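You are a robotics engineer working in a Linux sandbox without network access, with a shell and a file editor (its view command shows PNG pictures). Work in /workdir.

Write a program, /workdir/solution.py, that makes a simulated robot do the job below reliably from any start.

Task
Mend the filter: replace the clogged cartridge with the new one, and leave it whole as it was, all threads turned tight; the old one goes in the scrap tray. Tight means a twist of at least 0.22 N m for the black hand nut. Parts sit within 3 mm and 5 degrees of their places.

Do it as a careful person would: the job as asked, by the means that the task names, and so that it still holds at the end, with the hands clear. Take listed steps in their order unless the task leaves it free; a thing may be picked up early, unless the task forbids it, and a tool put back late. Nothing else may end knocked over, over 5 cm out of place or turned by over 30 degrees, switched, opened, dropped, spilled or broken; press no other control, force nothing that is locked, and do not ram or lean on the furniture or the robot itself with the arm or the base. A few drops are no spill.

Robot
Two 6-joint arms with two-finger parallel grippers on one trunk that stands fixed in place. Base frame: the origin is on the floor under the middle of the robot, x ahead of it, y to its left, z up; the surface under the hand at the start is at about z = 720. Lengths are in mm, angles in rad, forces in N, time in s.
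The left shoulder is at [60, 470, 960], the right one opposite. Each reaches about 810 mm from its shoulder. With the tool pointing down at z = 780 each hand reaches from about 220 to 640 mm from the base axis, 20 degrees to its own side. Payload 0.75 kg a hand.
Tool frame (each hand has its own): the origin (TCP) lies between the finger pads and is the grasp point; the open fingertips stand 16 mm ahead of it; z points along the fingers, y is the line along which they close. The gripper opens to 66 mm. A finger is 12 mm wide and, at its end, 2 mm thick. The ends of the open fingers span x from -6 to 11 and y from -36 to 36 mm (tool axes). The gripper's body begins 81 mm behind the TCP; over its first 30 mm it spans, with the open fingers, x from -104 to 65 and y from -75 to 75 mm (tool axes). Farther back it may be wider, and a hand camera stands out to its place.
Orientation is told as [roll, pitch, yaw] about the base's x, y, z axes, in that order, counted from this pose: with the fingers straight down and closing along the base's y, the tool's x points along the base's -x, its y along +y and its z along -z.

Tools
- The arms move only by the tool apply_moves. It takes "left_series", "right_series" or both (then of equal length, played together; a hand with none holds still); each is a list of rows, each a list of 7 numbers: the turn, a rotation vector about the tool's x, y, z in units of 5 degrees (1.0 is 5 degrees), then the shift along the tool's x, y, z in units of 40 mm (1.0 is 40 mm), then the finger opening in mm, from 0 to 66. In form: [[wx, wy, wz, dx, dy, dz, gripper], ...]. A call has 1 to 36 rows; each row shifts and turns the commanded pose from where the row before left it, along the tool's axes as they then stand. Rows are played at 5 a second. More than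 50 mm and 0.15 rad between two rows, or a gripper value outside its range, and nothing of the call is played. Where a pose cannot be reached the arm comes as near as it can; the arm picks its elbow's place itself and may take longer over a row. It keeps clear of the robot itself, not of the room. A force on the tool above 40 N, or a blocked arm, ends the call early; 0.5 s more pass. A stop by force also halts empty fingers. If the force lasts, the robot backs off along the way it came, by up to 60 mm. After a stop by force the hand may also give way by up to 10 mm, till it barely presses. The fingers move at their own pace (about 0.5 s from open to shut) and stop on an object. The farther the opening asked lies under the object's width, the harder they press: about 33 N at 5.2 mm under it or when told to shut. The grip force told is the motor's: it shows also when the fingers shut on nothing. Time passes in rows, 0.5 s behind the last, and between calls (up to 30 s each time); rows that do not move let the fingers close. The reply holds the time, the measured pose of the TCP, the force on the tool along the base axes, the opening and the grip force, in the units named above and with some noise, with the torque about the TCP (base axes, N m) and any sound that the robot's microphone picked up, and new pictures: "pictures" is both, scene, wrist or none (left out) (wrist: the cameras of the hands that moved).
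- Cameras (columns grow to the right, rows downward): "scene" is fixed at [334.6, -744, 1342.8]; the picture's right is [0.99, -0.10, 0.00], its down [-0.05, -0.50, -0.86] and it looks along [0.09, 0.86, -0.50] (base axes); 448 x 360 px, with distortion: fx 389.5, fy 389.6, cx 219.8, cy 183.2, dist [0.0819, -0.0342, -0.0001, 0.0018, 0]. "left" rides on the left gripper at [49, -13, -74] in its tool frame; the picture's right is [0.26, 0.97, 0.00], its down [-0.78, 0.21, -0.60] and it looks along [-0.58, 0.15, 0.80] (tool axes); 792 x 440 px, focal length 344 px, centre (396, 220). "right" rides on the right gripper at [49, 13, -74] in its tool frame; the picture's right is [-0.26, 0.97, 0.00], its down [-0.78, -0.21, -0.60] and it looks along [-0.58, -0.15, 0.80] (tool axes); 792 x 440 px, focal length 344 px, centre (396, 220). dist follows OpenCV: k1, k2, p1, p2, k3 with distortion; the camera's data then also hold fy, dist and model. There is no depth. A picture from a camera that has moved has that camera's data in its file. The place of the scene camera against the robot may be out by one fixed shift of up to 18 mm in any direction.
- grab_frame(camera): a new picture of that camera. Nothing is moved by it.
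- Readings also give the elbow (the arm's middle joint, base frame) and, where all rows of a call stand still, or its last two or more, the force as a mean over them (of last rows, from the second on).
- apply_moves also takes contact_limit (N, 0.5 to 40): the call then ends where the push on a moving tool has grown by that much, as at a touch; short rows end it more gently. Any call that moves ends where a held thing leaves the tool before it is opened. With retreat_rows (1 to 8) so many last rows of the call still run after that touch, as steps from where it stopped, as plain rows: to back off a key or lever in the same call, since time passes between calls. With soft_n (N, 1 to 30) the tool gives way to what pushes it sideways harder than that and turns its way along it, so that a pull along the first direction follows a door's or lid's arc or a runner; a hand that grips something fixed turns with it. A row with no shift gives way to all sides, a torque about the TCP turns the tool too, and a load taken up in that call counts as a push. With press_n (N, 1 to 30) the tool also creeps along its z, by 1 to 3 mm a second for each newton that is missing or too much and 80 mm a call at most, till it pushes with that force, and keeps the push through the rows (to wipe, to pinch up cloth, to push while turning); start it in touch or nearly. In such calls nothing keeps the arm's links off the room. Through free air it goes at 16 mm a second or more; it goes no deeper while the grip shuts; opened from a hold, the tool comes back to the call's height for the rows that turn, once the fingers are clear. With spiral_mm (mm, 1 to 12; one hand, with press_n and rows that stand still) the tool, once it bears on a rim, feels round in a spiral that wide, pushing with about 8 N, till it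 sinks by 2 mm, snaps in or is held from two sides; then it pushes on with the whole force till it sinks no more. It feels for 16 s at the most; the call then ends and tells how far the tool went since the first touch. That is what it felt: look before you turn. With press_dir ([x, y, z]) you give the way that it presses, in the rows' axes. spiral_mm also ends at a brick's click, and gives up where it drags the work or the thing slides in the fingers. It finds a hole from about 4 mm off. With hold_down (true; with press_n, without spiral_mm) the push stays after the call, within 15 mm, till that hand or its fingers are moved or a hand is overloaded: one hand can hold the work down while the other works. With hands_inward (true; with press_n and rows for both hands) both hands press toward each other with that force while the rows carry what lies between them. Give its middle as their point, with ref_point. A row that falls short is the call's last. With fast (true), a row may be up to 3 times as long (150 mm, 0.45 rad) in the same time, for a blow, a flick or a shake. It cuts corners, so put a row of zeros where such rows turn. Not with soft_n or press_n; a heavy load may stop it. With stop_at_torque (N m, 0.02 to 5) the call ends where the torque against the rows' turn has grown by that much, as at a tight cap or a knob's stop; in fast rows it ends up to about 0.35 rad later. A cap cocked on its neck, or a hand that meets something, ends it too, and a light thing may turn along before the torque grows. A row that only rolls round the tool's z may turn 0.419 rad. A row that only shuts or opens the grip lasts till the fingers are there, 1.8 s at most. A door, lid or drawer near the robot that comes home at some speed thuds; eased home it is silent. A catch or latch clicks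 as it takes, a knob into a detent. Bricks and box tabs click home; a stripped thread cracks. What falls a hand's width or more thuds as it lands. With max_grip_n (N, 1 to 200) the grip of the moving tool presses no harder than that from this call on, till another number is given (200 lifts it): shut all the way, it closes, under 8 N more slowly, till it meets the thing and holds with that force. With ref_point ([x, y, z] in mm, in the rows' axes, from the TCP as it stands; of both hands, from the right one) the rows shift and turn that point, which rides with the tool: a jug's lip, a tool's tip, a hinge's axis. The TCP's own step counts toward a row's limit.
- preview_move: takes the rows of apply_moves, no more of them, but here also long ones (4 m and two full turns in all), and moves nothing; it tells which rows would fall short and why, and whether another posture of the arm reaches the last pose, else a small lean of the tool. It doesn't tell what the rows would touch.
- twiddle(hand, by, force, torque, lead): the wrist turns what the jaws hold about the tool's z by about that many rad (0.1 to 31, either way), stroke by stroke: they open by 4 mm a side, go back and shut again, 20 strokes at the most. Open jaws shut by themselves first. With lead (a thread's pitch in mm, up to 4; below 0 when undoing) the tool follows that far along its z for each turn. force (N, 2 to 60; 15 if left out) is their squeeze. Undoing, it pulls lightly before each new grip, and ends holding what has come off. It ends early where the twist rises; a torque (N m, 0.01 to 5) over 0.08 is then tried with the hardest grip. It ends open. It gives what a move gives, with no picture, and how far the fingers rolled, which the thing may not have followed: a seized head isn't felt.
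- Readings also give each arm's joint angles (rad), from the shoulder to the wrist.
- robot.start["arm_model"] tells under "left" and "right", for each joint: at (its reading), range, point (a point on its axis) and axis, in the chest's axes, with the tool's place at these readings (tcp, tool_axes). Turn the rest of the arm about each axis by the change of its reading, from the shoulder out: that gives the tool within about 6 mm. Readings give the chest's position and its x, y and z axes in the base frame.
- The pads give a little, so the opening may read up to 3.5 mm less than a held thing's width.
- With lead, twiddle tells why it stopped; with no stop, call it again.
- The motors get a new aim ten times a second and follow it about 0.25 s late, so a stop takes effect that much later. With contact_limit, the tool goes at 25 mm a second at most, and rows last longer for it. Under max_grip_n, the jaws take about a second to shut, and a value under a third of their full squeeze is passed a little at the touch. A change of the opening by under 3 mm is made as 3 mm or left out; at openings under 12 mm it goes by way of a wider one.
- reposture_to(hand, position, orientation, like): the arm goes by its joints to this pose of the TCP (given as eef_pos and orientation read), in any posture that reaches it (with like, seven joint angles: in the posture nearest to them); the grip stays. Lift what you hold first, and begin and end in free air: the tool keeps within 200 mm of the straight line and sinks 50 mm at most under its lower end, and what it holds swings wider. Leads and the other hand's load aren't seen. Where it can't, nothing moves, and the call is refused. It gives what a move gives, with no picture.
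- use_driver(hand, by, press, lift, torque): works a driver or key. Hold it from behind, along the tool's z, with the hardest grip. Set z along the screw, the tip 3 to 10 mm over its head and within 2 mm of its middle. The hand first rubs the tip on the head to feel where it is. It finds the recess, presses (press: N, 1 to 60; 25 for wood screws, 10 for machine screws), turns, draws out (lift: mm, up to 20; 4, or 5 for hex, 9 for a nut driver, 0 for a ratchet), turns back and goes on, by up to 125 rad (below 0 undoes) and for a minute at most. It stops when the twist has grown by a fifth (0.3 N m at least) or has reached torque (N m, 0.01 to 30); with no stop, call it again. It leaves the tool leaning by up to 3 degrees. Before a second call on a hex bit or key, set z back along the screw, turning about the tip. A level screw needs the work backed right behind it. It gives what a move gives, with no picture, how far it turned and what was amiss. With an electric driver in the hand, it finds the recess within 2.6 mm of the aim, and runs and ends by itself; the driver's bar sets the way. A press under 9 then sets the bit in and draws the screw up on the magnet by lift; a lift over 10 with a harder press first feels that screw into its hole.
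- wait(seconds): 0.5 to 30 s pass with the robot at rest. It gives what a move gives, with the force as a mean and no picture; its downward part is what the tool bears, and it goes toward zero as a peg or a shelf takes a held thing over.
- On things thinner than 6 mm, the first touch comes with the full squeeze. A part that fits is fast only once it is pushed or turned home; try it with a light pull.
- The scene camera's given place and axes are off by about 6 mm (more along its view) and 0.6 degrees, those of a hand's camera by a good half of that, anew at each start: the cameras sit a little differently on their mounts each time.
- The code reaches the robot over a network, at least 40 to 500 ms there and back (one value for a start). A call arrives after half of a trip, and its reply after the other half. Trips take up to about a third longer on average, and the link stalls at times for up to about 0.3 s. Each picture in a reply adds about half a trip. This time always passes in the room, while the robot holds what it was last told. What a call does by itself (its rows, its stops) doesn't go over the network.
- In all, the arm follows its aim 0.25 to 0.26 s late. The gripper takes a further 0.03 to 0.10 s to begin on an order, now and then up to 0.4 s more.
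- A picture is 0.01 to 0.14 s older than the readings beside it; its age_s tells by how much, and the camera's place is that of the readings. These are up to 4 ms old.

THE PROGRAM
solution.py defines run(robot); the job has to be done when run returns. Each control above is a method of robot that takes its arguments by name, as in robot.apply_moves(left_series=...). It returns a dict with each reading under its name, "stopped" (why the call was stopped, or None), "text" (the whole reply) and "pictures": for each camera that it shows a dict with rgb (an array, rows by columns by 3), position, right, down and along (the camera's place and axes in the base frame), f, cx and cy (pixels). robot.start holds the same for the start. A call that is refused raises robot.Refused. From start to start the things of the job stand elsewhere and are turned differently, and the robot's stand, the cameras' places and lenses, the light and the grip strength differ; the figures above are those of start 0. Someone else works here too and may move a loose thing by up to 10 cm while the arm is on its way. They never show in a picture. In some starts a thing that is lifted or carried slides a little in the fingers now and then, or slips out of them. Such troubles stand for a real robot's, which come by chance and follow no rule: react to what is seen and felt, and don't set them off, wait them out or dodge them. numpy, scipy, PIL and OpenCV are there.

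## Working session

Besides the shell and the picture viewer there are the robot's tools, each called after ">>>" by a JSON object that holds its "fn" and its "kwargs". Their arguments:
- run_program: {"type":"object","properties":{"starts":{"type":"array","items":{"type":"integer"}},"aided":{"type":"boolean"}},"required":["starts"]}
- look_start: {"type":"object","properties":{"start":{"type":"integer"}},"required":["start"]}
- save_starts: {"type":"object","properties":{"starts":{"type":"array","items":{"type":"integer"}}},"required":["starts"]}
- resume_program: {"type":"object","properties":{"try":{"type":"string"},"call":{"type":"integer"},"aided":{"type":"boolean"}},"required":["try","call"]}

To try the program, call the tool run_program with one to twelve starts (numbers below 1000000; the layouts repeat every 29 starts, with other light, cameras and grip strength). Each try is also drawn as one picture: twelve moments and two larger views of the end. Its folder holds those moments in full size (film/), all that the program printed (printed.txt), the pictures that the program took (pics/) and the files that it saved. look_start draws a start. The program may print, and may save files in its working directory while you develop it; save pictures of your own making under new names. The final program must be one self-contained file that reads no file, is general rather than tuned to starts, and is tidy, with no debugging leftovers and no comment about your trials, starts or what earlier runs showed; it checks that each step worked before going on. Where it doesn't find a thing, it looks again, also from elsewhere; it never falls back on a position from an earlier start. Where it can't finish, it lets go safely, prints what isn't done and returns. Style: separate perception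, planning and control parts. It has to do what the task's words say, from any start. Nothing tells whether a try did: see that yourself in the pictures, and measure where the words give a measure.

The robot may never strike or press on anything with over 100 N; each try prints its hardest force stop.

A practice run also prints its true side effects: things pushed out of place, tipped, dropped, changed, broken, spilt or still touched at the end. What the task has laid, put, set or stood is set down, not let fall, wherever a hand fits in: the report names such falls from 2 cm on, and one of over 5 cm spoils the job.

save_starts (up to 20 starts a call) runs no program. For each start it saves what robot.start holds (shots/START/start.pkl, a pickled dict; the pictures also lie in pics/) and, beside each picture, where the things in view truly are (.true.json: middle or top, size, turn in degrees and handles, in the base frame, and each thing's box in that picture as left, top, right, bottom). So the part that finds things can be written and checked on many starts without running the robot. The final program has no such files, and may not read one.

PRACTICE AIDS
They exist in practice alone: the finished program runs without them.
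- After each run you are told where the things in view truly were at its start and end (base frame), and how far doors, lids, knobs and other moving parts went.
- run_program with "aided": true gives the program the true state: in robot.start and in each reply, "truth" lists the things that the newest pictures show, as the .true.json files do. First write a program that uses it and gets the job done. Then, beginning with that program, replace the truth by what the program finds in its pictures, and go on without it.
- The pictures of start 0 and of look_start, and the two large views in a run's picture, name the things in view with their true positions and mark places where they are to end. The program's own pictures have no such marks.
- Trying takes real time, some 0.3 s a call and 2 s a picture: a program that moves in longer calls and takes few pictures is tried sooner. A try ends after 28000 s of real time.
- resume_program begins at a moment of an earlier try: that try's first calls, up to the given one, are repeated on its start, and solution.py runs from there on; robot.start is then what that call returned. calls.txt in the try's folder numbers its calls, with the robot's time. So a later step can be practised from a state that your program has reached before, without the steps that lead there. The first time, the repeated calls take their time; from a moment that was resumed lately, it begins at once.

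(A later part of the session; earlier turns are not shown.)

>>> {"fn": "run_program", "kwargs": {"starts": [3001,3002,3003,3004,3005,3006,3007,3008,3009,3010], "aided": true}}

```text
start 3001: the program ran to its end; ended at 744 s after 414 calls; force stops 0; side effects: none; picture: runs/041_start3001/film.png
truly, at the start (base frame, mm): water filter base middle [334.0, -253.0, 797.0], turned -116.0 degrees; new cartridge middle [498.0, -166.0, 770.0], turned 131.0 degrees; clear filter housing middle [345.0, -211.0, 805.0], turned -116.0 degrees; black hand nut middle [345.0, -211.0, 877.0], turned -116.0 degrees; clogged cartridge middle [345.0, -211.0, 804.0], turned -116.0 degrees; filter scrap top [346.0, -22.0, 724.0], turned -87.0 degrees; scrap tray middle [346.0, -22.0, 737.0], turned -87.0 degrees
truly, at the end (base frame, mm): water filter base middle [339.0, -250.0, 797.0], turned -112.0 degrees; new cartridge middle [346.0, -206.0, 804.0], turned 136.0 degrees; clear filter housing middle [346.0, -207.0, 805.0], turned -122.0 degrees; black hand nut middle [346.0, -207.0, 877.0], turned 0.0 degrees; clogged cartridge middle [345.0, -20.0, 774.0], turned -103.0 degrees; filter scrap top [346.0, -22.0, 724.0], turned -87.0 degrees
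settles [35  6  4  0  0  2] calls 415 t 744.3
The DROP new 0 d48 [491, -170, 776] #200 | Trouble: the new cartridge has slipped out of the fingers | The found [491, -169, 770] t0 true [496, -168, 770] t0 @208 | The DROP hou 0 d64 [405, -439, 792] #269 | Trouble: the housing has slipped out of the fingers | The found [405, -439, 779] t0 true [409, -437, 779] t0 @277 | #389 twist 0.12 | #406 twist 0.37 | #407 twist 0.46 | The filter is mended.
AT ['#201', '#270']

start 3002: the program ran to its end; ended at 1084 s after 581 calls; force stops 0; side effects: filter new was dropped, not set down; filter housing was dropped, not set down; picture: runs/041_start3002/film.png
truly, at the start (base frame, mm): water filter base middle [507.0, 69.0, 797.0], turned -136.0 degrees; new cartridge middle [562.0, -261.0, 770.0], turned 149.0 degrees; clear filter housing middle [531.0, 105.0, 805.0], turned -136.0 degrees; black hand nut middle [531.0, 105.0, 877.0], turned -136.0 degrees; clogged cartridge middle [531.0, 105.0, 804.0], turned -136.0 degrees; filter scrap top [610.0, 290.0, 724.0], turned -87.0 degrees
truly, at the end (base frame, mm): water filter base middle [503.0, 78.0, 797.0], turned -130.0 degrees; new cartridge middle [523.0, 116.0, 804.0], turned 5.0 degrees; clear filter housing middle [523.0, 116.0, 805.0], turned -150.0 degrees; black hand nut middle [524.0, 116.0, 877.0], turned 69.0 degrees; clogged cartridge middle [611.0, 290.0, 774.0], turned -138.0 degrees; filter scrap top [610.0, 290.0, 724.0], turned -87.0 degrees
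settles [37  9 10  3  0  5] calls 582 t 1084.1
The DROP new 0 d99 [558, -264, 817] #219 | Trouble: the new cartridge has slipped out of the fingers | The found [479, -291, 741] t90 true [477, -290, 742] t90 @231 | Trouble: the new cartridge has slipped out of the fingers | The found [494, -238, 742] t89 true [492, -238, 742] t90 @261 | The DROP hou 0 d211 [483, 437, 914] #350 | Trouble: the housing has slipped out of the fingers | The found [498, 352, 749] t89 true [494, 354, 750] t90 @361 | < approach False | Trouble: the housing is not seen | The found [454, 476, 746] t93 true [448, 477, 750] t90 @402 | #556 twist 0.32 | #557 twist 0.45 | The filter is mended.
AT ['#220', '#250', '#351', '#391']

start 3003: the program ran to its end; ended at 1060 s after 501 calls; force stops 0; side effects: none; picture: runs/041_start3003/film.png
truly, at the start (base frame, mm): water filter base middle [359.0, -20.0, 797.0], turned -134.0 degrees; new cartridge middle [451.0, -216.0, 770.0], turned 165.0 degrees; clear filter housing middle [382.0, 17.0, 805.0], turned -134.0 degrees; black hand nut middle [382.0, 17.0, 877.0], turned -134.0 degrees; clogged cartridge middle [382.0, 17.0, 804.0], turned -134.0 degrees; filter scrap top [560.0, 190.0, 724.0], turned -87.0 degrees
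truly, at the end (base frame, mm): water filter base middle [361.0, -18.0, 797.0], turned -132.0 degrees; new cartridge middle [383.0, 19.0, 804.0], turned 89.0 degrees; clear filter housing middle [383.0, 19.0, 805.0], turned -131.0 degrees; black hand nut middle [383.0, 19.0, 877.0], turned 23.0 degrees; clogged cartridge middle [563.0, 189.0, 774.0], turned -85.0 degrees; filter scrap top [560.0, 190.0, 724.0], turned -87.0 degrees
settles [40 10  1  3  1] calls 502 t 1059.5
The DROP new 0 d126 [448, -221, 861] #205 | Trouble: the new cartridge has slipped out of the fingers | The found [375, -171, 742] t90 true [377, -168, 742] t90 @216 | < approach False | Trouble: the new cartridge is not where the fingers sought the new cartridge | The found [356, -198, 741] t90 true [357, -196, 742] t90 @241 | < approach False | The DROP hou 0 d204 [354, 196, 912] #349 | Trouble: the housing has slipped out of the fingers | The found [355, 195, 779] t0 true [353, 198, 779] t0 @356 | #491 twist 0.40 | #492 twist 0.49 | The filter is mended.
AT ['#206', '#230', '#350']

start 3004: the program ran to its end; ended at 643 s after 318 calls; force stops 0; side effects: none; picture: runs/041_start3004/film.png
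truly, at the start (base frame, mm): water filter base middle [401.0, -185.0, 797.0], turned -116.0 degrees; new cartridge middle [536.0, -413.0, 770.0], turned 149.0 degrees; clear filter housing middle [412.0, -143.0, 805.0], turned -116.0 degrees; black hand nut middle [412.0, -143.0, 877.0], turned -116.0 degrees; clogged cartridge middle [412.0, -143.0, 804.0], turned -116.0 degrees; filter scrap top [510.0, 140.0, 724.0], turned -87.0 degrees; scrap tray middle [510.0, 140.0, 737.0], turned -87.0 degrees
truly, at the end (base frame, mm): water filter base middle [405.0, -182.0, 797.0], turned -110.0 degrees; new cartridge middle [412.0, -138.0, 804.0], turned -170.0 degrees; clear filter housing middle [615.0, -131.0, 750.0], turned -162.0 degrees; black hand nut middle [380.0, -410.0, 733.0], turned -109.0 degrees; clogged cartridge middle [513.0, 142.0, 774.0], turned -164.0 degrees; filter scrap top [510.0, 140.0, 724.0], turned -87.0 degrees; scrap tray middle [510.0, 140.0, 737.0], turned -87.0 degrees
settles [17  6  3  2  1] calls 319 t 642.9
Trouble: the nut is not seen | The found [383, -410, 733] t0 true [380, -410, 733] t0 @142 | The DROP old 1 d148 [413, -137, 862] #192 | Trouble: the old cartridge has slipped out of the fingers | The found [414, -137, 805] t0 true [412, -139, 804] t0 @200 | Trouble: the housing has slipped out of the fingers | The found [619, -129, 746] t89 true [615, -131, 750] t90 @301 | Trouble: the housing cannot be reached | Trouble: the housing cannot be reached | Trouble: the housing cannot be reached | Trouble: the housing cannot be reached | Not done: put the housing on; do the nut up tight; put the filter back in its place; get the hands clear.
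AT ['#135', '#193', '#291', '#301', '#305', '#309']

start 3005: the program ran to its end; ended at 969 s after 526 calls; force stops 0; side effects: none; picture: runs/041_start3005/film.png
truly, at the start (base frame, mm): water filter base middle [441.0, 5.0, 797.0], turned -110.0 degrees; new cartridge middle [511.0, -210.0, 770.0], turned -101.0 degrees; clear filter housing middle [447.0, 49.0, 805.0], turned -110.0 degrees; black hand nut middle [447.0, 49.0, 877.0], turned -110.0 degrees; clogged cartridge middle [447.0, 49.0, 804.0], turned -110.0 degrees; filter scrap top [560.0, 290.0, 724.0], turned -87.0 degrees; scrap tray middle [560.0, 290.0, 737.0], turned -87.0 degrees
truly, at the end (base frame, mm): water filter base middle [434.0, 12.0, 797.0], turned -113.0 degrees; new cartridge middle [442.0, 55.0, 804.0], turned -42.0 degrees; clear filter housing middle [442.0, 54.0, 805.0], turned -101.0 degrees; black hand nut middle [443.0, 55.0, 877.0], turned 131.0 degrees; clogged cartridge middle [564.0, 289.0, 774.0], turned -70.0 degrees; filter scrap top [560.0, 290.0, 724.0], turned -87.0 degrees; scrap tray middle [560.0, 290.0, 737.0], turned -87.0 degrees
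settles [37 14  3  1  1  4] calls 527 t 968.8
The DROP new 0 d61 [507, -212, 775] #216 | Trouble: the new cartridge has slipped out of the fingers | The found [434, -236, 742] t89 true [433, -237, 742] t90 @228 | Trouble: the new cartridge has slipped out of the fingers | The found [468, -402, 742] t90 true [466, -403, 742] t90 @251 | The DROP hou 0 d184 [409, 442, 913] #354 | Trouble: the housing has slipped out of the fingers | The found [410, 440, 779] t0 true [410, 439, 779] t0 @361 | #503 twist 0.41 | #504 twist 0.53 | The filter is mended.
AT ['#217', '#238', '#355']

start 3006: the program ran to its end; ended at 970 s after 558 calls; force stops 0; side effects: none; picture: runs/041_start3006/film.png
truly, at the start (base frame, mm): water filter base middle [396.0, -88.0, 797.0], turned -77.0 degrees; new cartridge middle [547.0, -131.0, 770.0], turned 50.0 degrees; clear filter housing middle [377.0, -48.0, 805.0], turned -77.0 degrees; black hand nut middle [377.0, -48.0, 877.0], turned -77.0 degrees; clogged cartridge middle [377.0, -48.0, 804.0], turned -77.0 degrees; filter scrap top [560.0, 240.0, 724.0], turned -87.0 degrees
truly, at the end (base frame, mm): water filter base middle [371.0, -118.0, 797.0], turned -72.0 degrees; new cartridge middle [350.0, -80.0, 804.0], turned 13.0 degrees; clear filter housing middle [349.0, -80.0, 805.0], turned -73.0 degrees; black hand nut middle [349.0, -80.0, 877.0], turned -54.0 degrees; clogged cartridge middle [563.0, 240.0, 774.0], turned 7.0 degrees; filter scrap top [560.0, 240.0, 724.0], turned -87.0 degrees; scrap tray middle [560.0, 240.0, 737.0], turned -87.0 degrees
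settles [25 20  5  6  0  1] calls 559 t 969.8
The DROP new 0 d47 [542, -137, 774] #227 | Trouble: the new cartridge has slipped out of the fingers | The found [470, -177, 742] t89 true [473, -173, 742] t90 @240 | The DROP nut 0 d84 [411, -300, 814] #365 | Trouble: the nut has slipped out of the fingers | The found [414, -305, 736] t57 true [418, -301, 736] t58 @377 | #452 twist 0.14 | #545 twist 0.15 | #548 twist 0.21 | #549 twist 0.45 | The filter is mended.
AT ['#228', '#366']

start 3007: the program ran to its end; ended at 856 s after 499 calls; force stops 0; side effects: none; picture: runs/041_start3007/film.png
truly, at the start (base frame, mm): water filter base middle [361.0, -37.0, 797.0], turned -113.0 degrees; new cartridge middle [523.0, -115.0, 770.0], turned 85.0 degrees; clear filter housing middle [369.0, 6.0, 805.0], turned -113.0 degrees; black hand nut middle [369.0, 6.0, 877.0], turned -113.0 degrees; clogged cartridge middle [369.0, 6.0, 804.0], turned -113.0 degrees; filter scrap top [560.0, 90.0, 724.0], turned -87.0 degrees; scrap tray middle [560.0, 90.0, 737.0], turned -87.0 degrees
truly, at the end (base frame, mm): water filter base middle [359.0, -35.0, 797.0], turned -124.0 degrees; new cartridge middle [376.0, 5.0, 804.0], turned 92.0 degrees; clear filter housing middle [375.0, 5.0, 805.0], turned -124.0 degrees; black hand nut middle [376.0, 5.0, 877.0], turned 3.0 degrees; clogged cartridge middle [563.0, 88.0, 774.0], turned -87.0 degrees; filter scrap top [560.0, 90.0, 724.0], turned -87.0 degrees
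settles [24 15  2  4  3  5] calls 500 t 856.0
The DROP hou 1 d227 [400, 74, 911] #151 | Trouble: the housing has slipped out of the fingers | The found [438, 156, 747] t92 true [437, 155, 750] t90 @162 | The DROP hou 0 d65 [410, 102, 814] #283 | Trouble: the housing has slipped out of the fingers | The found [436, 119, 749] t89 true [439, 118, 750] t90 @295 | #491 twist 0.41 | #492 twist 0.50 | The filter is mended.
AT ['#152', '#284']

start 3008: the program ran to its end; ended at 534 s after 308 calls; force stops 0; side effects: filter old is still touched; picture: runs/041_start3008/film.png
truly, at the start (base frame, mm): water filter base middle [406.0, 13.0, 797.0], turned -126.0 degrees; new cartridge middle [532.0, -149.0, 770.0], turned -138.0 degrees; clear filter housing middle [423.0, 53.0, 805.0], turned -126.0 degrees; black hand nut middle [423.0, 53.0, 877.0], turned -126.0 degrees; clogged cartridge middle [423.0, 53.0, 804.0], turned -126.0 degrees; filter scrap top [560.0, 290.0, 724.0], turned -87.0 degrees; scrap tray middle [560.0, 290.0, 737.0], turned -87.0 degrees
truly, at the end (base frame, mm): water filter base middle [406.0, 13.0, 797.0], turned -126.0 degrees; new cartridge middle [532.0, -149.0, 770.0], turned -138.0 degrees; clear filter housing middle [420.0, 435.0, 779.0], turned -85.0 degrees; black hand nut middle [357.0, 245.0, 733.0], turned -98.0 degrees; clogged cartridge middle [558.0, 485.0, 827.0], turned 24.0 degrees; filter scrap top [562.0, 291.0, 724.0], turned -86.0 degrees; scrap tray middle [562.0, 291.0, 737.0], turned -86.0 degrees
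settles [22  4  4] calls 309 t 533.5
The DROP old 1 d211 [450, 104, 910] #172 | Trouble: the old cartridge has slipped out of the fingers | The found [466, 190, 741] t90 true [469, 185, 742] t90 @183 | < approach False | < approach False | < approach False | Trouble: the left arm was stopped: stopped in row 6 (left hand): the arm was blocked; the commanded pose is now the measured one | Trouble: the left arm was stopped: stopped in row 5 (left hand): the arm was blocked; the commanded pose is now the measured one | Trouble: the left arm was stopped: stopped in row 6 (left hand): the arm was blocked; the commanded pose is now the measured one | Trouble: the left arm was stopped: stopped in row 5 (left hand): the arm was blocked; the commanded pose is now the measured one | The left hand could not get clear: the left arm was stopped: stopped in row 7 (left hand): the arm was blocked; the commanded pose is now the measured one | Not done: put the old cartridge in the tray; put the new cartridge in; put the housing on; do the nut up tight; put the filter back in its place; get the hands clear.
AT ['#173', '#282', '#290', '#296']

start 3009: the program ran to its end; ended at 862 s after 399 calls; force stops 0; side effects: none; picture: runs/041_start3009/film.png
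truly, at the start (base frame, mm): water filter base middle [483.0, 7.0, 797.0], turned -61.0 degrees; new cartridge middle [289.0, -64.0, 770.0], turned -170.0 degrees; clear filter housing middle [454.0, 40.0, 805.0], turned -61.0 degrees; black hand nut middle [454.0, 40.0, 877.0], turned -61.0 degrees; clogged cartridge middle [454.0, 40.0, 804.0], turned -61.0 degrees; filter scrap top [510.0, 240.0, 724.0], turned -87.0 degrees; scrap tray middle [510.0, 240.0, 737.0], turned -87.0 degrees
truly, at the end (base frame, mm): water filter base middle [468.0, 79.0, 797.0], turned 8.0 degrees; new cartridge middle [427.0, 63.0, 804.0], turned -151.0 degrees; clear filter housing middle [269.0, 184.0, 779.0], turned 7.0 degrees; black hand nut middle [412.0, 432.0, 733.0], turned 34.0 degrees; clogged cartridge middle [514.0, 239.0, 774.0], turned 33.0 degrees; filter scrap top [510.0, 240.0, 724.0], turned -87.0 degrees; scrap tray middle [510.0, 240.0, 737.0], turned -87.0 degrees
settles [11  6  3  4  1  1] calls 400 t 862.0
Trouble: the housing is not seen | The found [764, -568, 749] t90 true [269, 184, 779] t0 @299 | Trouble: the housing is not seen | The found [759, -566, 750] t89 true [269, 184, 779] t0 @328 | Trouble: the housing is not seen | The found [766, -570, 748] t91 true [269, 184, 779] t0 @358 | Trouble: the housing is not seen | The found [763, -568, 749] t90 true [269, 184, 779] t0 @390 | Trouble: the housing is not seen | Not done: put the housing on; do the nut up tight; put the filter back in its place; get the hands clear.
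AT ['#271', '#302', '#331', '#361']

start 3010: the program ran to its end; ended at 729 s after 317 calls; force stops 0; side effects: none; picture: runs/041_start3010/film.png
truly, at the start (base frame, mm): water filter base middle [354.0, -25.0, 797.0], turned -84.0 degrees; new cartridge middle [489.0, -20.0, 770.0], turned 130.0 degrees; clear filter housing middle [341.0, 17.0, 805.0], turned -84.0 degrees; black hand nut middle [341.0, 17.0, 877.0], turned -84.0 degrees; clogged cartridge middle [341.0, 17.0, 804.0], turned -84.0 degrees; filter scrap top [510.0, 240.0, 724.0], turned -87.0 degrees; scrap tray middle [510.0, 240.0, 737.0], turned -87.0 degrees
truly, at the end (base frame, mm): water filter base middle [307.0, -10.0, 797.0], turned -148.0 degrees; new cartridge middle [489.0, -20.0, 770.0], turned 131.0 degrees; clear filter housing middle [338.0, 20.0, 805.0], turned -148.0 degrees; black hand nut middle [300.0, 254.0, 733.0], turned 68.0 degrees; clogged cartridge middle [339.0, 20.0, 804.0], turned -148.0 degrees; filter scrap top [510.0, 240.0, 724.0], turned -87.0 degrees; scrap tray middle [510.0, 240.0, 737.0], turned -87.0 degrees
settles [23  4  2] calls 318 t 728.6
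The DROP nut 1 d41 [341, 19, 910] #114 | Trouble: the nut has slipped out of the fingers | The found [340, 19, 885] t0 true [343, 19, 884] t0 @121 | Trouble: the base is not where the fingers sought the nut | Trouble: the base is not where the fingers sought the nut | Trouble: the base is not where the fingers sought the nut | Trouble: the base is not where the fingers sought the nut | Not done: take the nut off; take the housing off; put the old cartridge in the tray; put the new cartridge in; put the housing on; do the nut up tight; put the filter bac
AT ['#115', '#145', '#200', '#255']
```

```bash
cd /workdir; export OMP_NUM_THREADS=1; python3 dev/tr.py 041_start3009 0 400 | grep look | awk '{print}' | cut -c1-150 | awk 'NR%3==1' | head -60; grep -n "^#2[5-9][0-9]\|^#30" runs/041_start3009/trace.txt | cut -c1-200
```

```text
6 look l rod [454.1 40.5 720 ] y-61 t0 N [454 40 877.] y-61 t0 H [454 40 805.] y-61 t0
12 look l rod [454.1 40.5 720 ] y-61 t0 N [454 40 877.] y-61 t0 H [454 40 805.] y-61 t0
19 look r rod [454.1 40.5 720 ] y-61 t0 N [454 40 877.] y-61 t0 H [454 40 805.] y-61 t0
24 look r rod [454.1 40.5 720 ] y-61 t0 N [454 40 877.] y-61 t0 H [454 40 805.] y-61 t0 est [0 0.] y0 nh 0.0
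30 look r rod [454.1 40.5 720 ] y-61 t0 N [454 40 877.] y-61 t0 H [454 40 805.] y-61 t0 est [455.9 37.7] y-61 nh -0.0
37 look l rod [454.1 40.5 720 ] y-61 t0 N [454 40 877.] y-61 t0 H [454 40 805.] y-61 t0 est [455.7 37.1] y-61 nh -0.0
43 look l rod [454.1 40.5 720 ] y-61 t0 N [454 40 877.] y-61 t0 H [454 40 805.] y-61 t0 est [455.3 37.5] y-61 nh -0.0
58 look l rod [431.1 63.5 720 ] y-61 t0 N [431 63 877.] y-61 t0 H [431 63 805.] y-61 t0 est [432.2 60.6] y-61 nh -0.1
70 look r rod [431.1 63.5 720 ] y-61 t0 N [431 63 877.] y-61 t0 H [431 63 805.] y-61 t0 est [432 61.] y-61 nh -0.1
93 look l rod [430.1 63.5 720 ] y-61 t0 N [430 63 878.] y-140 t0 H [430 63 805.] y-61 t0 est [431.8 61.2] y-61 nh 1.0
115 look l rod [426.4 63.1 720 ] y8 t0 N [427 63 881.] y31 t0 H [427 63 805.] y8 t0 est [429.3 61.5] y8 nh 4.0
135 look l rod [426.4 63.1 720 ] y8 t0 N [427 64 884.] y-157 t0 H [427 64 805.] y8 t0 est [429.2 61.9] y8 nh 7.1
145 look l rod [426.4 64.1 720 ] y8 t0 N [427 64 898.] y142 t1 H [427 64 805.] y8 t0 est [429.2 61.5] y8 nh -121.1
160 look l rod [426.4 64.1 720 ] y8 t0 N [412 432 733.] y34 t0 H [427 64 805.] y8 t0 est [429.3 61.5] y8 nh 576.0
173 look r rod [426.4 64.1 720 ] y8 t0 N [412 432 733.] y34 t0 H [427 64 805.] y8 t0 est [430.3 61.9] y8 nh 576.0
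180 look l rod [426.4 64.1 720 ] y8 t0 N [412 432 733.] y34 t0 H [427 63 946.] y8 t0 est [430.4 61.4] y7 nh 576.0
193 look l rod [426.4 64.1 720 ] y8 t0 N [412 432 733.] y34 t0 H [318 231 779.] y7 t0 est [429.7 61.3] y7 nh 576.0
202 look r rod [426.4 64.1 720 ] y8 t0 N [412 432 733.] y34 t0 H [318 231 779.] y7 t0 est [429.6 61.5] y8 nh 576.0
209 look l rod [426.4 64.1 720 ] y8 t0 N [412 432 733.] y34 t0 H [318 231 779.] y7 t0 est [429.6 61.2] y7 nh 576.0
224 look l rod [426.4 64.1 720 ] y8 t0 N [412 432 733.] y34 t0 H [318 231 779.] y7 t0 est [429.3 61.6] y8 nh 576.0
237 look l rod [426.4 64.1 720 ] y8 t0 N [412 432 733.] y34 t0 H [318 231 779.] y7 t0 est [429.1 61.4] y8 nh 576.0
243 look l rod [426.4 64.1 720 ] y8 t0 N [412 432 733.] y34 t0 H [318 231 779.] y7 t0 est [429.1 61.6] y8 nh 576.0
250 look r rod [426.4 64.1 720 ] y8 t0 N [412 432 733.] y34 t0 H [318 231 779.] y7 t0 est [429.3 61.7] y8 nh 576.0
265 look l rod [426.4 64.1 720 ] y8 t0 N [412 432 733.] y34 t0 H [318 231 779.] y7 t0 est [429.5 61.2] y7 nh 576.0
278 look l rod [426.4 64.1 720 ] y8 t0 N [412 432 733.] y34 t0 H [269 184 779.] y7 t0 est [429.1 61.3] y8 nh 576.0
287 look l rod [426.4 64.1 720 ] y8 t0 N [412 432 733.] y34 t0 H [269 184 779.] y7 t0 est [429 61.3] y8 nh 576.0
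297 look r rod [426.4 64.1 720 ] y8 t0 N [412 432 733.] y34 t0 H [269 184 779.] y7 t0 est [429.1 61.3] y8 nh 576.0
309 look r rod [426.4 64.1 720 ] y8 t0 N [412 432 733.] y34 t0 H [269 184 779.] y7 t0 est [429.1 61.3] y8 nh 576.0
316 look l rod [426.4 64.1 720 ] y8 t0 N [412 432 733.] y34 t0 H [269 184 779.] y7 t0 est [429.1 61.3] y8 nh 576.0
326 look r rod [426.4 64.1 720 ] y8 t0 N [412 432 733.] y34 t0 H [269 184 779.] y7 t0 est [429.1 61.4] y8 nh 576.0
338 look r rod [426.4 64.1 720 ] y8 t0 N [412 432 733.] y34 t0 H [269 184 779.] y7 t0 est [429.1 61.4] y8 nh 576.0
345 look l rod [426.4 64.1 720 ] y8 t0 N [412 432 733.] y34 t0 H [269 184 779.] y7 t0 est [429.1 61.4] y8 nh 576.0
356 look r rod [426.4 64.1 720 ] y8 t0 N [412 432 733.] y34 t0 H [269 184 779.] y7 t0 est [429.2 61.4] y8 nh 576.0
368 look r rod [426.4 64.1 720 ] y8 t0 N [412 432 733.] y34 t0 H [269 184 779.] y7 t0 est [429.2 61.4] y8 nh 576.0
378 look l rod [426.4 64.1 720 ] y8 t0 N [412 432 733.] y34 t0 H [269 184 779.] y7 t0 est [429.2 61.4] y8 nh 576.0
388 look r rod [426.4 64.1 720 ] y8 t0 N [412 432 733.] y34 t0 H [269 184 779.] y7 t0 est [429.2 61.4] y8 nh 576.0
5:#30 r base 312 0.88 0.9 | tray 76 0.96 0.4
104:#250 r base 120 0.88 0.6 | hous 23 0.88 0.3 | new 62 0.74 0.4 | tray 64 0.81 0.4   [new  [-0.5 -0.7 60.6] lean 0.1]
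105:#259 lower  12.00 4.50 -> True [431.4  60.2 831.2] Fz 0.6 Tz 0.01 gap 43.0 q5 0.012 
106:#259 t443 > height_over left new cartridge 
107:#260 l base 133 0.60 0.3 | base NO 155 0.58 0.8 | base NO 155 0.58 0.8 | new 228 0.61 1.4 | new NO 228 0.64 0.2 | new NO 227 0.64 2.1 | new NO 227 0.65 4.2 | new NO 145 0.16 2.6 | new NO 122 0.04 
108:#261 r base 116 0.90 0.9 | hous 23 0.85 0.3 | new 58 0.69 0.2 | new NO 58 0.67 0.2 | tray 56 0.71 0.4   [new  [ 1.  -0.7 34.4] lean 0.0]
110:#261 t443 > let_go left new cartridge
111:#265 l base 347 0.65 4.1 | base NO 352 0.73 2.1 | base NO 352 0.73 2.1 | tray 75 0.75 1.1
112:#265 t449 > take housing 
113:#265 t449 > approach left housing 
114:#269 l base 182 0.75 1.4 | hous 160 0.93 0.6 | nut 62 0.93 1.1 | tray 141 0.79 1.2
115:#271 l base 219 0.81 1.4 | hous NO 181 0.05 0.1 | hous NO 181 0.05 0.0 | hous NO 44 0.21 0.3 | hous NO 41 0.24 0.9 | hous NO 93 0.05 0.2 | hous NO 79 0.19 0.5 | tray 112 0.93 0.7
117:#271 t459 > recover 
118:#278 l base 162 0.72 0.4 | nut 37 0.92 0.4 | tray 109 0.75 0.4 | hous 24 0.50 0.7 | hous 27 0.33 0.9 | hous 25 0.32 0.7 | hous 26 0.50 1.0 | hous NO 24 0.17 0.3 | hous 26 0.31 1.3
119:#282 r base 196 0.78 1.1 | tray 98 0.87 0.5
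120:#284 r base 108 0.85 0.5 | hous NO 82 0.06 0.4 | hous NO 73 0.14 0.5 | hous NO 79 0.14 0.8 | hous NO 78 0.08 0.9 | hous NO 80 0.03 0.4 | hous NO 70 0.07 0.6 | hous NO 60 0.18 0.8 | hous NO 52 0.04
121:#287 l base 212 0.80 1.0 | tray 185 0.68 1.2 | tray NO 185 0.65 0.7
122:#290 r base 44 0.87 0.3 | hous NO 66 0.05 0.9 | hous NO 65 0.12 0.4 | hous NO 67 0.13 1.1 | hous NO 66 0.07 1.1 | hous NO 73 0.19 1.3 | hous NO 67 0.12 0.7 | hous NO 70 0.14 0.9 | hous NO 78 0.08 
123:#294 l base 181 0.75 0.4 | nut 44 0.98 0.5 | tray 97 0.80 0.7 | hous 45 0.37 0.9 | hous 39 0.31 0.8 | hous 41 0.31 1.3 | hous 44 0.34 1.2 | hous 54 0.44 1.0 | hous 54 0.47 1.0
124:#297 r hous NO 92 0.26 4.4 | hous NO 95 0.32 3.6 | hous NO 93 0.12 0.5 | hous NO 100 0.08 0.5 | hous NO 88 0.05 0.3 | hous NO 86 0.13 0.5 | hous NO 89 0.04 0.5 | hous NO 82 0.04 0.6 | hous NO 98 0
125:#299 r hous NO 68 0.24 3.4 | hous NO 72 0.24 1.8 | hous NO 51 0.14 0.5 | hous NO 55 0.18 0.6 | hous NO 66 0.06 0.6 | hous NO 53 0.13 0.9 | hous NO 68 0.05 0.2 | hous NO 75 0.06 0.9 | hous NO 79 0.
127:#299 t538 > take housing 
128:#299 t538 > approach right housing 
129:#302 r hous NO 136 0.26 4.9 | hous NO 151 0.25 3.2 | hous NO 86 0.23 1.3 | hous NO 116 0.18 0.8 | hous NO 120 0.10 0.5 | hous NO 101 0.22 0.6 | hous NO 143 0.17 1.2 | hous NO 112 0.11 0.3 | hous N
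131:#302 t551 > recover 
132:#309 r hous NO 66 0.20 0.2 | hous NO 55 0.27 1.0 | hous 62 0.35 1.0 | hous NO 54 0.24 1.4 | hous 62 0.35 0.7 | hous NO 54 0.24 0.7 | hous NO 60 0.23 0.3 | hous NO 78 0.09 0.2 | hous NO 62 0.04 1.1
```

View /workdir/runs/041_start3009/film.png

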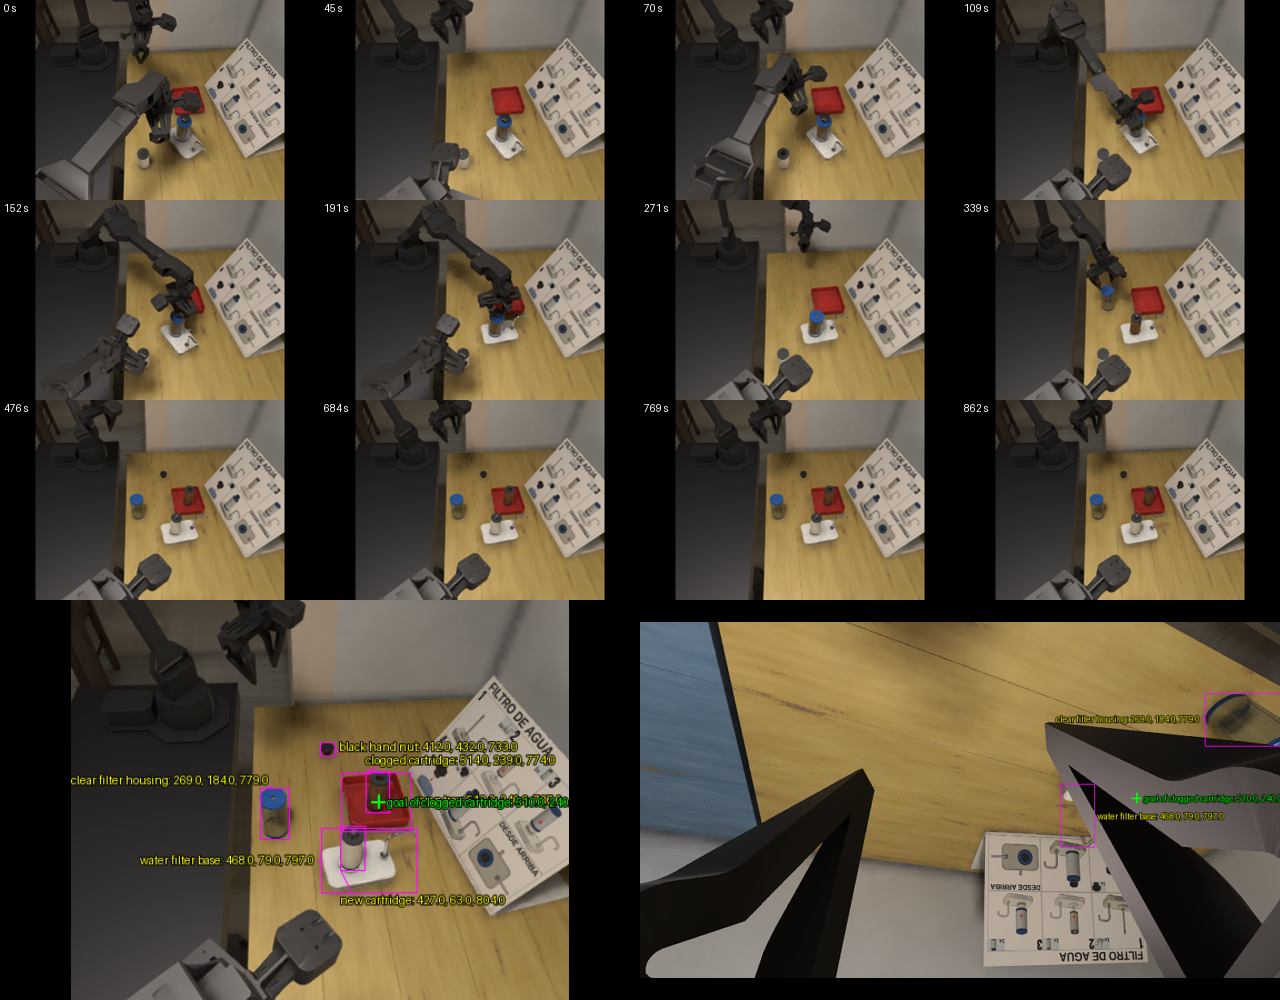

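```bash
cd /workdir && ls && wc -l src/*.py && ls dev | head -80 && ls runs | tail -15
```

```text
bak
dev
pics
runs
shots
solution.py
src
start0
  129 src/10_geometry.py
  106 src/20_estimation.py
  188 src/30_shapes.py
  426 src/40_perception.py
  211 src/50_control.py
  352 src/60_planning.py
  108 src/70_job.py
  226 src/72_handling.py
  153 src/74_threading.py
  124 src/80_main.py
 2023 total
a1.py
a2.py
ba.py
ba2.py
bare.png
c1.py
cal.py
cams_007_start20.pkl
chk.py
col.py
core.py
devfit.py
devlog.py
drops.py
e1.py
e2.py
e3.py
e4.py
e5.py
e6.py
ed.py
eng.py
exp.py
fake.py
fake2.py
fake3.py
fing.py
fing2.py
fkt.py
full.py
fv.pkl
geo.pkl
inject.py
inject2.py
k1.py
k2.py
k3.py
k4.py
k5.py
k6.py
k7.py
k8.py
lib.py
m.png
m1.png
m2.png
m3.png
mk.sh
mont.py
ov.py
p.sh
reach.py
scenes.pkl
sheet0.png
sheet1.png
sheet2.png
sid.py
sid2.py
sid3.py
sid4.py
sid5.py
sid6.py
sid7.py
snap.py
snapdata.py
t1.py
t2.py
t3.py
tab.py
tab2.py
tr.py
trk.py
trv.py
v1.py
v2.py
v3.py
v4.py
v5.py
v6.py
v7.py
040_start2007
040_start2008
040_start2009
040_start2010
040_start2011
041_start3001
041_start3002
041_start3003
041_start3004
041_start3005
041_start3006
041_start3007
041_start3008
041_start3009
041_start3010
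```

```bash
cd /workdir && cat src/10_geometry.py src/20_estimation.py
```

```text
"""Mend the water filter: nut off, housing off, swap the cartridge, housing on, nut tight.

Parts of this file: geometry, estimation, perception, control, planning, the job.
Lengths are in mm and angles in rad; a pose is a 4 x 4 matrix in the robot's base frame.
"""
from itertools import islice, product

import cv2
import numpy as np
from scipy.linalg import block_diag
from scipy.spatial.transform import Rotation


class Trouble(Exception):
    """A step cannot be finished."""


class Lost(Trouble):
    """A thing is not, or no longer, where it was believed to be."""

    def __init__(self, thing, how):
        super().__init__(f"the {thing.name} {how}")
        self.thing = thing


# ======================================================================================
# Geometry
# ======================================================================================

TABLE = 720.0
UP = np.array([0.0, 0.0, 1.0])
FINGERS_DOWN = np.diag([-1.0, 1.0, -1.0])
HANDS = ("left", "right")

SHOULDER = {"left": np.array([60.0, 470.0, 960.0]), "right": np.array([60.0, -470.0, 960.0])}
LINKS = np.array([[0, 0, 0], [0, 0, 0], [59.55, 0, 300], [0, 0, 300], [0, 0, 0], [0, 0, 0]])
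JOINT_AXES = np.eye(3)[[2, 1, 1, 2, 1, 2]]
HAND_LENGTH = 199.7
UPPER_ARM, FOREARM = np.linalg.norm(LINKS[2:4], axis=1)
ELBOW_STRAIGHT = np.arctan2(LINKS[2, 0], LINKS[2, 2])


def rot(vector):
    return cv2.Rodrigues(np.asarray(vector, float))[0]


def rotvec(matrix):
    return Rotation.from_matrix(matrix).as_rotvec()


def pose(position=(0, 0, 0), turn=(0, 0, 0)):
    """A pose from a position and a rotation vector or matrix."""
    result = np.eye(4)
    result[:3, :3] = turn if np.ndim(turn) == 2 else rot(turn)
    result[:3, 3] = position
    return result


def inverse(frame):
    return pose(-frame[:3, :3].T @ frame[:3, 3], frame[:3, :3].T)


def apply(frame, points):
    return np.asarray(points, float) @ frame[:3, :3].T + frame[:3, 3]


def difference(start, end):
    """Shift and turn from one pose to another, in the axes of the first."""
    step = inverse(start) @ end
    return np.r_[step[:3, 3], rotvec(step[:3, :3])]


def adjoint(frame):
    """Turns a small motion in the frame's own axes into one in the base frame."""
    turn, result = frame[:3, :3], np.zeros((6, 6))
    result[:3, :3] = result[3:, 3:] = turn
    result[:3, 3:] = np.cross(frame[:3, 3], turn.T).T
    return result


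def raised(frame, height):
    return pose(UP * height) @ frame


def lean(frame):
    """The angle between the frame's z axis and the upright line."""
    return np.arccos(np.clip(frame[2, 2], -1, 1))


def righted(frame):
    """The nearest turn whose z axis points up."""
    axis = np.cross(frame[:3, 2], UP)
    size = np.linalg.norm(axis)
    return rot(axis / max(size, 1e-9) * np.arctan2(size, frame[2, 2])) @ frame[:3, :3]


def blend(start, end, share):
    step = difference(start, end) * share
    return start @ pose(step[:3], step[3:])


def forward(joints):
    """The tool's pose from the shoulder, and the small motion that each joint gives."""
    frame, screws = np.eye(4), []
    for link, axis, angle in zip(LINKS, JOINT_AXES, joints):
        frame = frame @ pose(link, axis * angle)
        direction = frame[:3, :3] @ axis
        screws.append(np.r_[np.cross(frame[:3, 3], direction), direction])
    return frame @ pose(UP * HAND_LENGTH), np.array(screws).T


def backward(tool):
    """Joint angles, elbow up, for a tool pose from the shoulder; stretched out if too far."""
    x, y, z = tool[:3, 3] - HAND_LENGTH * tool[:3, 2]
    cosine = (x * x + y * y + z * z - UPPER_ARM ** 2 - FOREARM ** 2) / (2 * UPPER_ARM * FOREARM)
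    bend, waist = np.arccos(np.clip(cosine, -1, 1)), np.arctan2(y, x)
    upper = np.arctan2(np.hypot(x, y), z) - np.arctan2(FOREARM * np.sin(bend), UPPER_ARM + FOREARM * np.cos(bend))
    wrist = (rot(UP * waist) @ rot([0, upper + bend, 0])).T @ tool[:3, :3]
    return np.array([waist, upper - ELBOW_STRAIGHT, bend + ELBOW_STRAIGHT, np.arctan2(wrist[1, 2], wrist[0, 2]),
                     np.arccos(np.clip(wrist[2, 2], -1, 1)), np.arctan2(wrist[2, 1], -wrist[2, 0])])


def bearing(origin, point):
    return np.arctan2(point[1] - origin[1], point[0] - origin[0])


def tool_pose(position, heading, tilt=0.0, roll=0.0):
    """Fingers down, then tilted towards the heading and rolled about themselves."""
    return pose(position, rot(UP * heading) @ rot([0, -tilt, 0]) @ FINGERS_DOWN @ rot(UP * roll))


# ======================================================================================
# Estimation: one Kalman filter over the arms' errors and the things' poses
# ======================================================================================

def spread(shift, turn):
    """Six standard deviations; either half may be given as one number or as three."""
    return np.r_[np.broadcast_to(shift, 3), np.broadcast_to(turn, 3)].astype(float)


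class Belief:
    """The covariance of the errors of all frames, six numbers for each."""

    def __init__(self):
        self.frames = []
        self.covariance = np.zeros((0, 0))

    def add(self, frame, sigma):
        self.frames.append(frame)
        self.covariance = block_diag(self.covariance, np.diag(sigma ** 2))
        return slice(len(self.covariance) - 6, len(self.covariance))

    def save(self):
        return self.covariance.copy(), [(frame.parent, frame.local) for frame in self.frames]

    def restore(self, saved):
        self.covariance = saved[0].copy()
        for frame, (parent, local) in zip(self.frames, saved[1]):
            frame.parent, frame.local = parent, local

    def update(self, measure, stages):
        """Iterated update; returns by how many standard deviations the frames had to move.

        measure(stage) gives the Jacobian of what was measured, its information matrix and its pull.
        """
        total = np.zeros(len(self.covariance))
        for stage in stages:
            jacobian, information, pull = measure(stage)
            cross = self.covariance @ jacobian.T
            weight = np.linalg.inv(np.eye(len(pull)) + information @ jacobian @ cross)
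            force = weight @ (pull + information @ jacobian @ total)
            step, total = cross @ force - total, cross @ force
            for frame in self.frames:
                frame.correct(step[frame.index])
        self.covariance -= cross @ weight @ information @ cross.T
        self.covariance = (self.covariance + self.covariance.T) / 2
        return np.sqrt(max(force @ jacobian @ total, 0.0))


class Frame:
    """A pose against a parent frame (None: the room), known up to a small motion in its own axes."""

    def __init__(self, belief, parent, local, sigma=np.zeros(6)):
        self.belief, self.parent, self.local = belief, parent, local
        self.index = belief.add(self, sigma)

    def pose(self):
        return self.parent.pose() @ self.local if self.parent else self.local

    def position(self):
        return self.pose()[:3, 3]

    def motions(self):
        return adjoint(self.pose())

    def jacobian(self):
        result = self.parent.jacobian() if self.parent else np.zeros((6, len(self.belief.covariance)))
        result[:, self.index] += self.motions()
        return result

    def correct(self, step):
        self.local = self.local @ pose(step[:3], step[3:])

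    def loosen(self, sigma, axes=np.eye(3)):
        """Adds uncertainty, along the frame's own axes or along others that are given in them."""
        both = block_diag(axes, axes)
        self.belief.covariance[self.index, self.index] += both @ np.diag(sigma ** 2) @ both.T

    def reset(self, parent, local, sigma=np.zeros(6)):
        self.parent, self.local = parent, local
        self.belief.covariance[self.index] = self.belief.covariance[:, self.index] = 0
        self.loosen(sigma)


class Linkage(Frame):
    """The end of an arm: its joints are read with fixed offsets, which are what is estimated."""

    def __init__(self, belief, shoulder, sigma):
        super().__init__(belief, shoulder, np.zeros(6), sigma)
        self.reading = np.zeros(6)

    def pose(self):
        return self.pose_at(self.reading)

    def motions(self):
        return adjoint(self.parent.pose()) @ forward(self.reading + self.local)[1]

    def correct(self, step):
        self.local = self.local + step

    def pose_at(self, reading):
        return self.parent.pose() @ forward(reading + self.local)[0]

    def reading_for(self, tool):
        return backward(inverse(self.parent.pose()) @ tool) - self.local
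```

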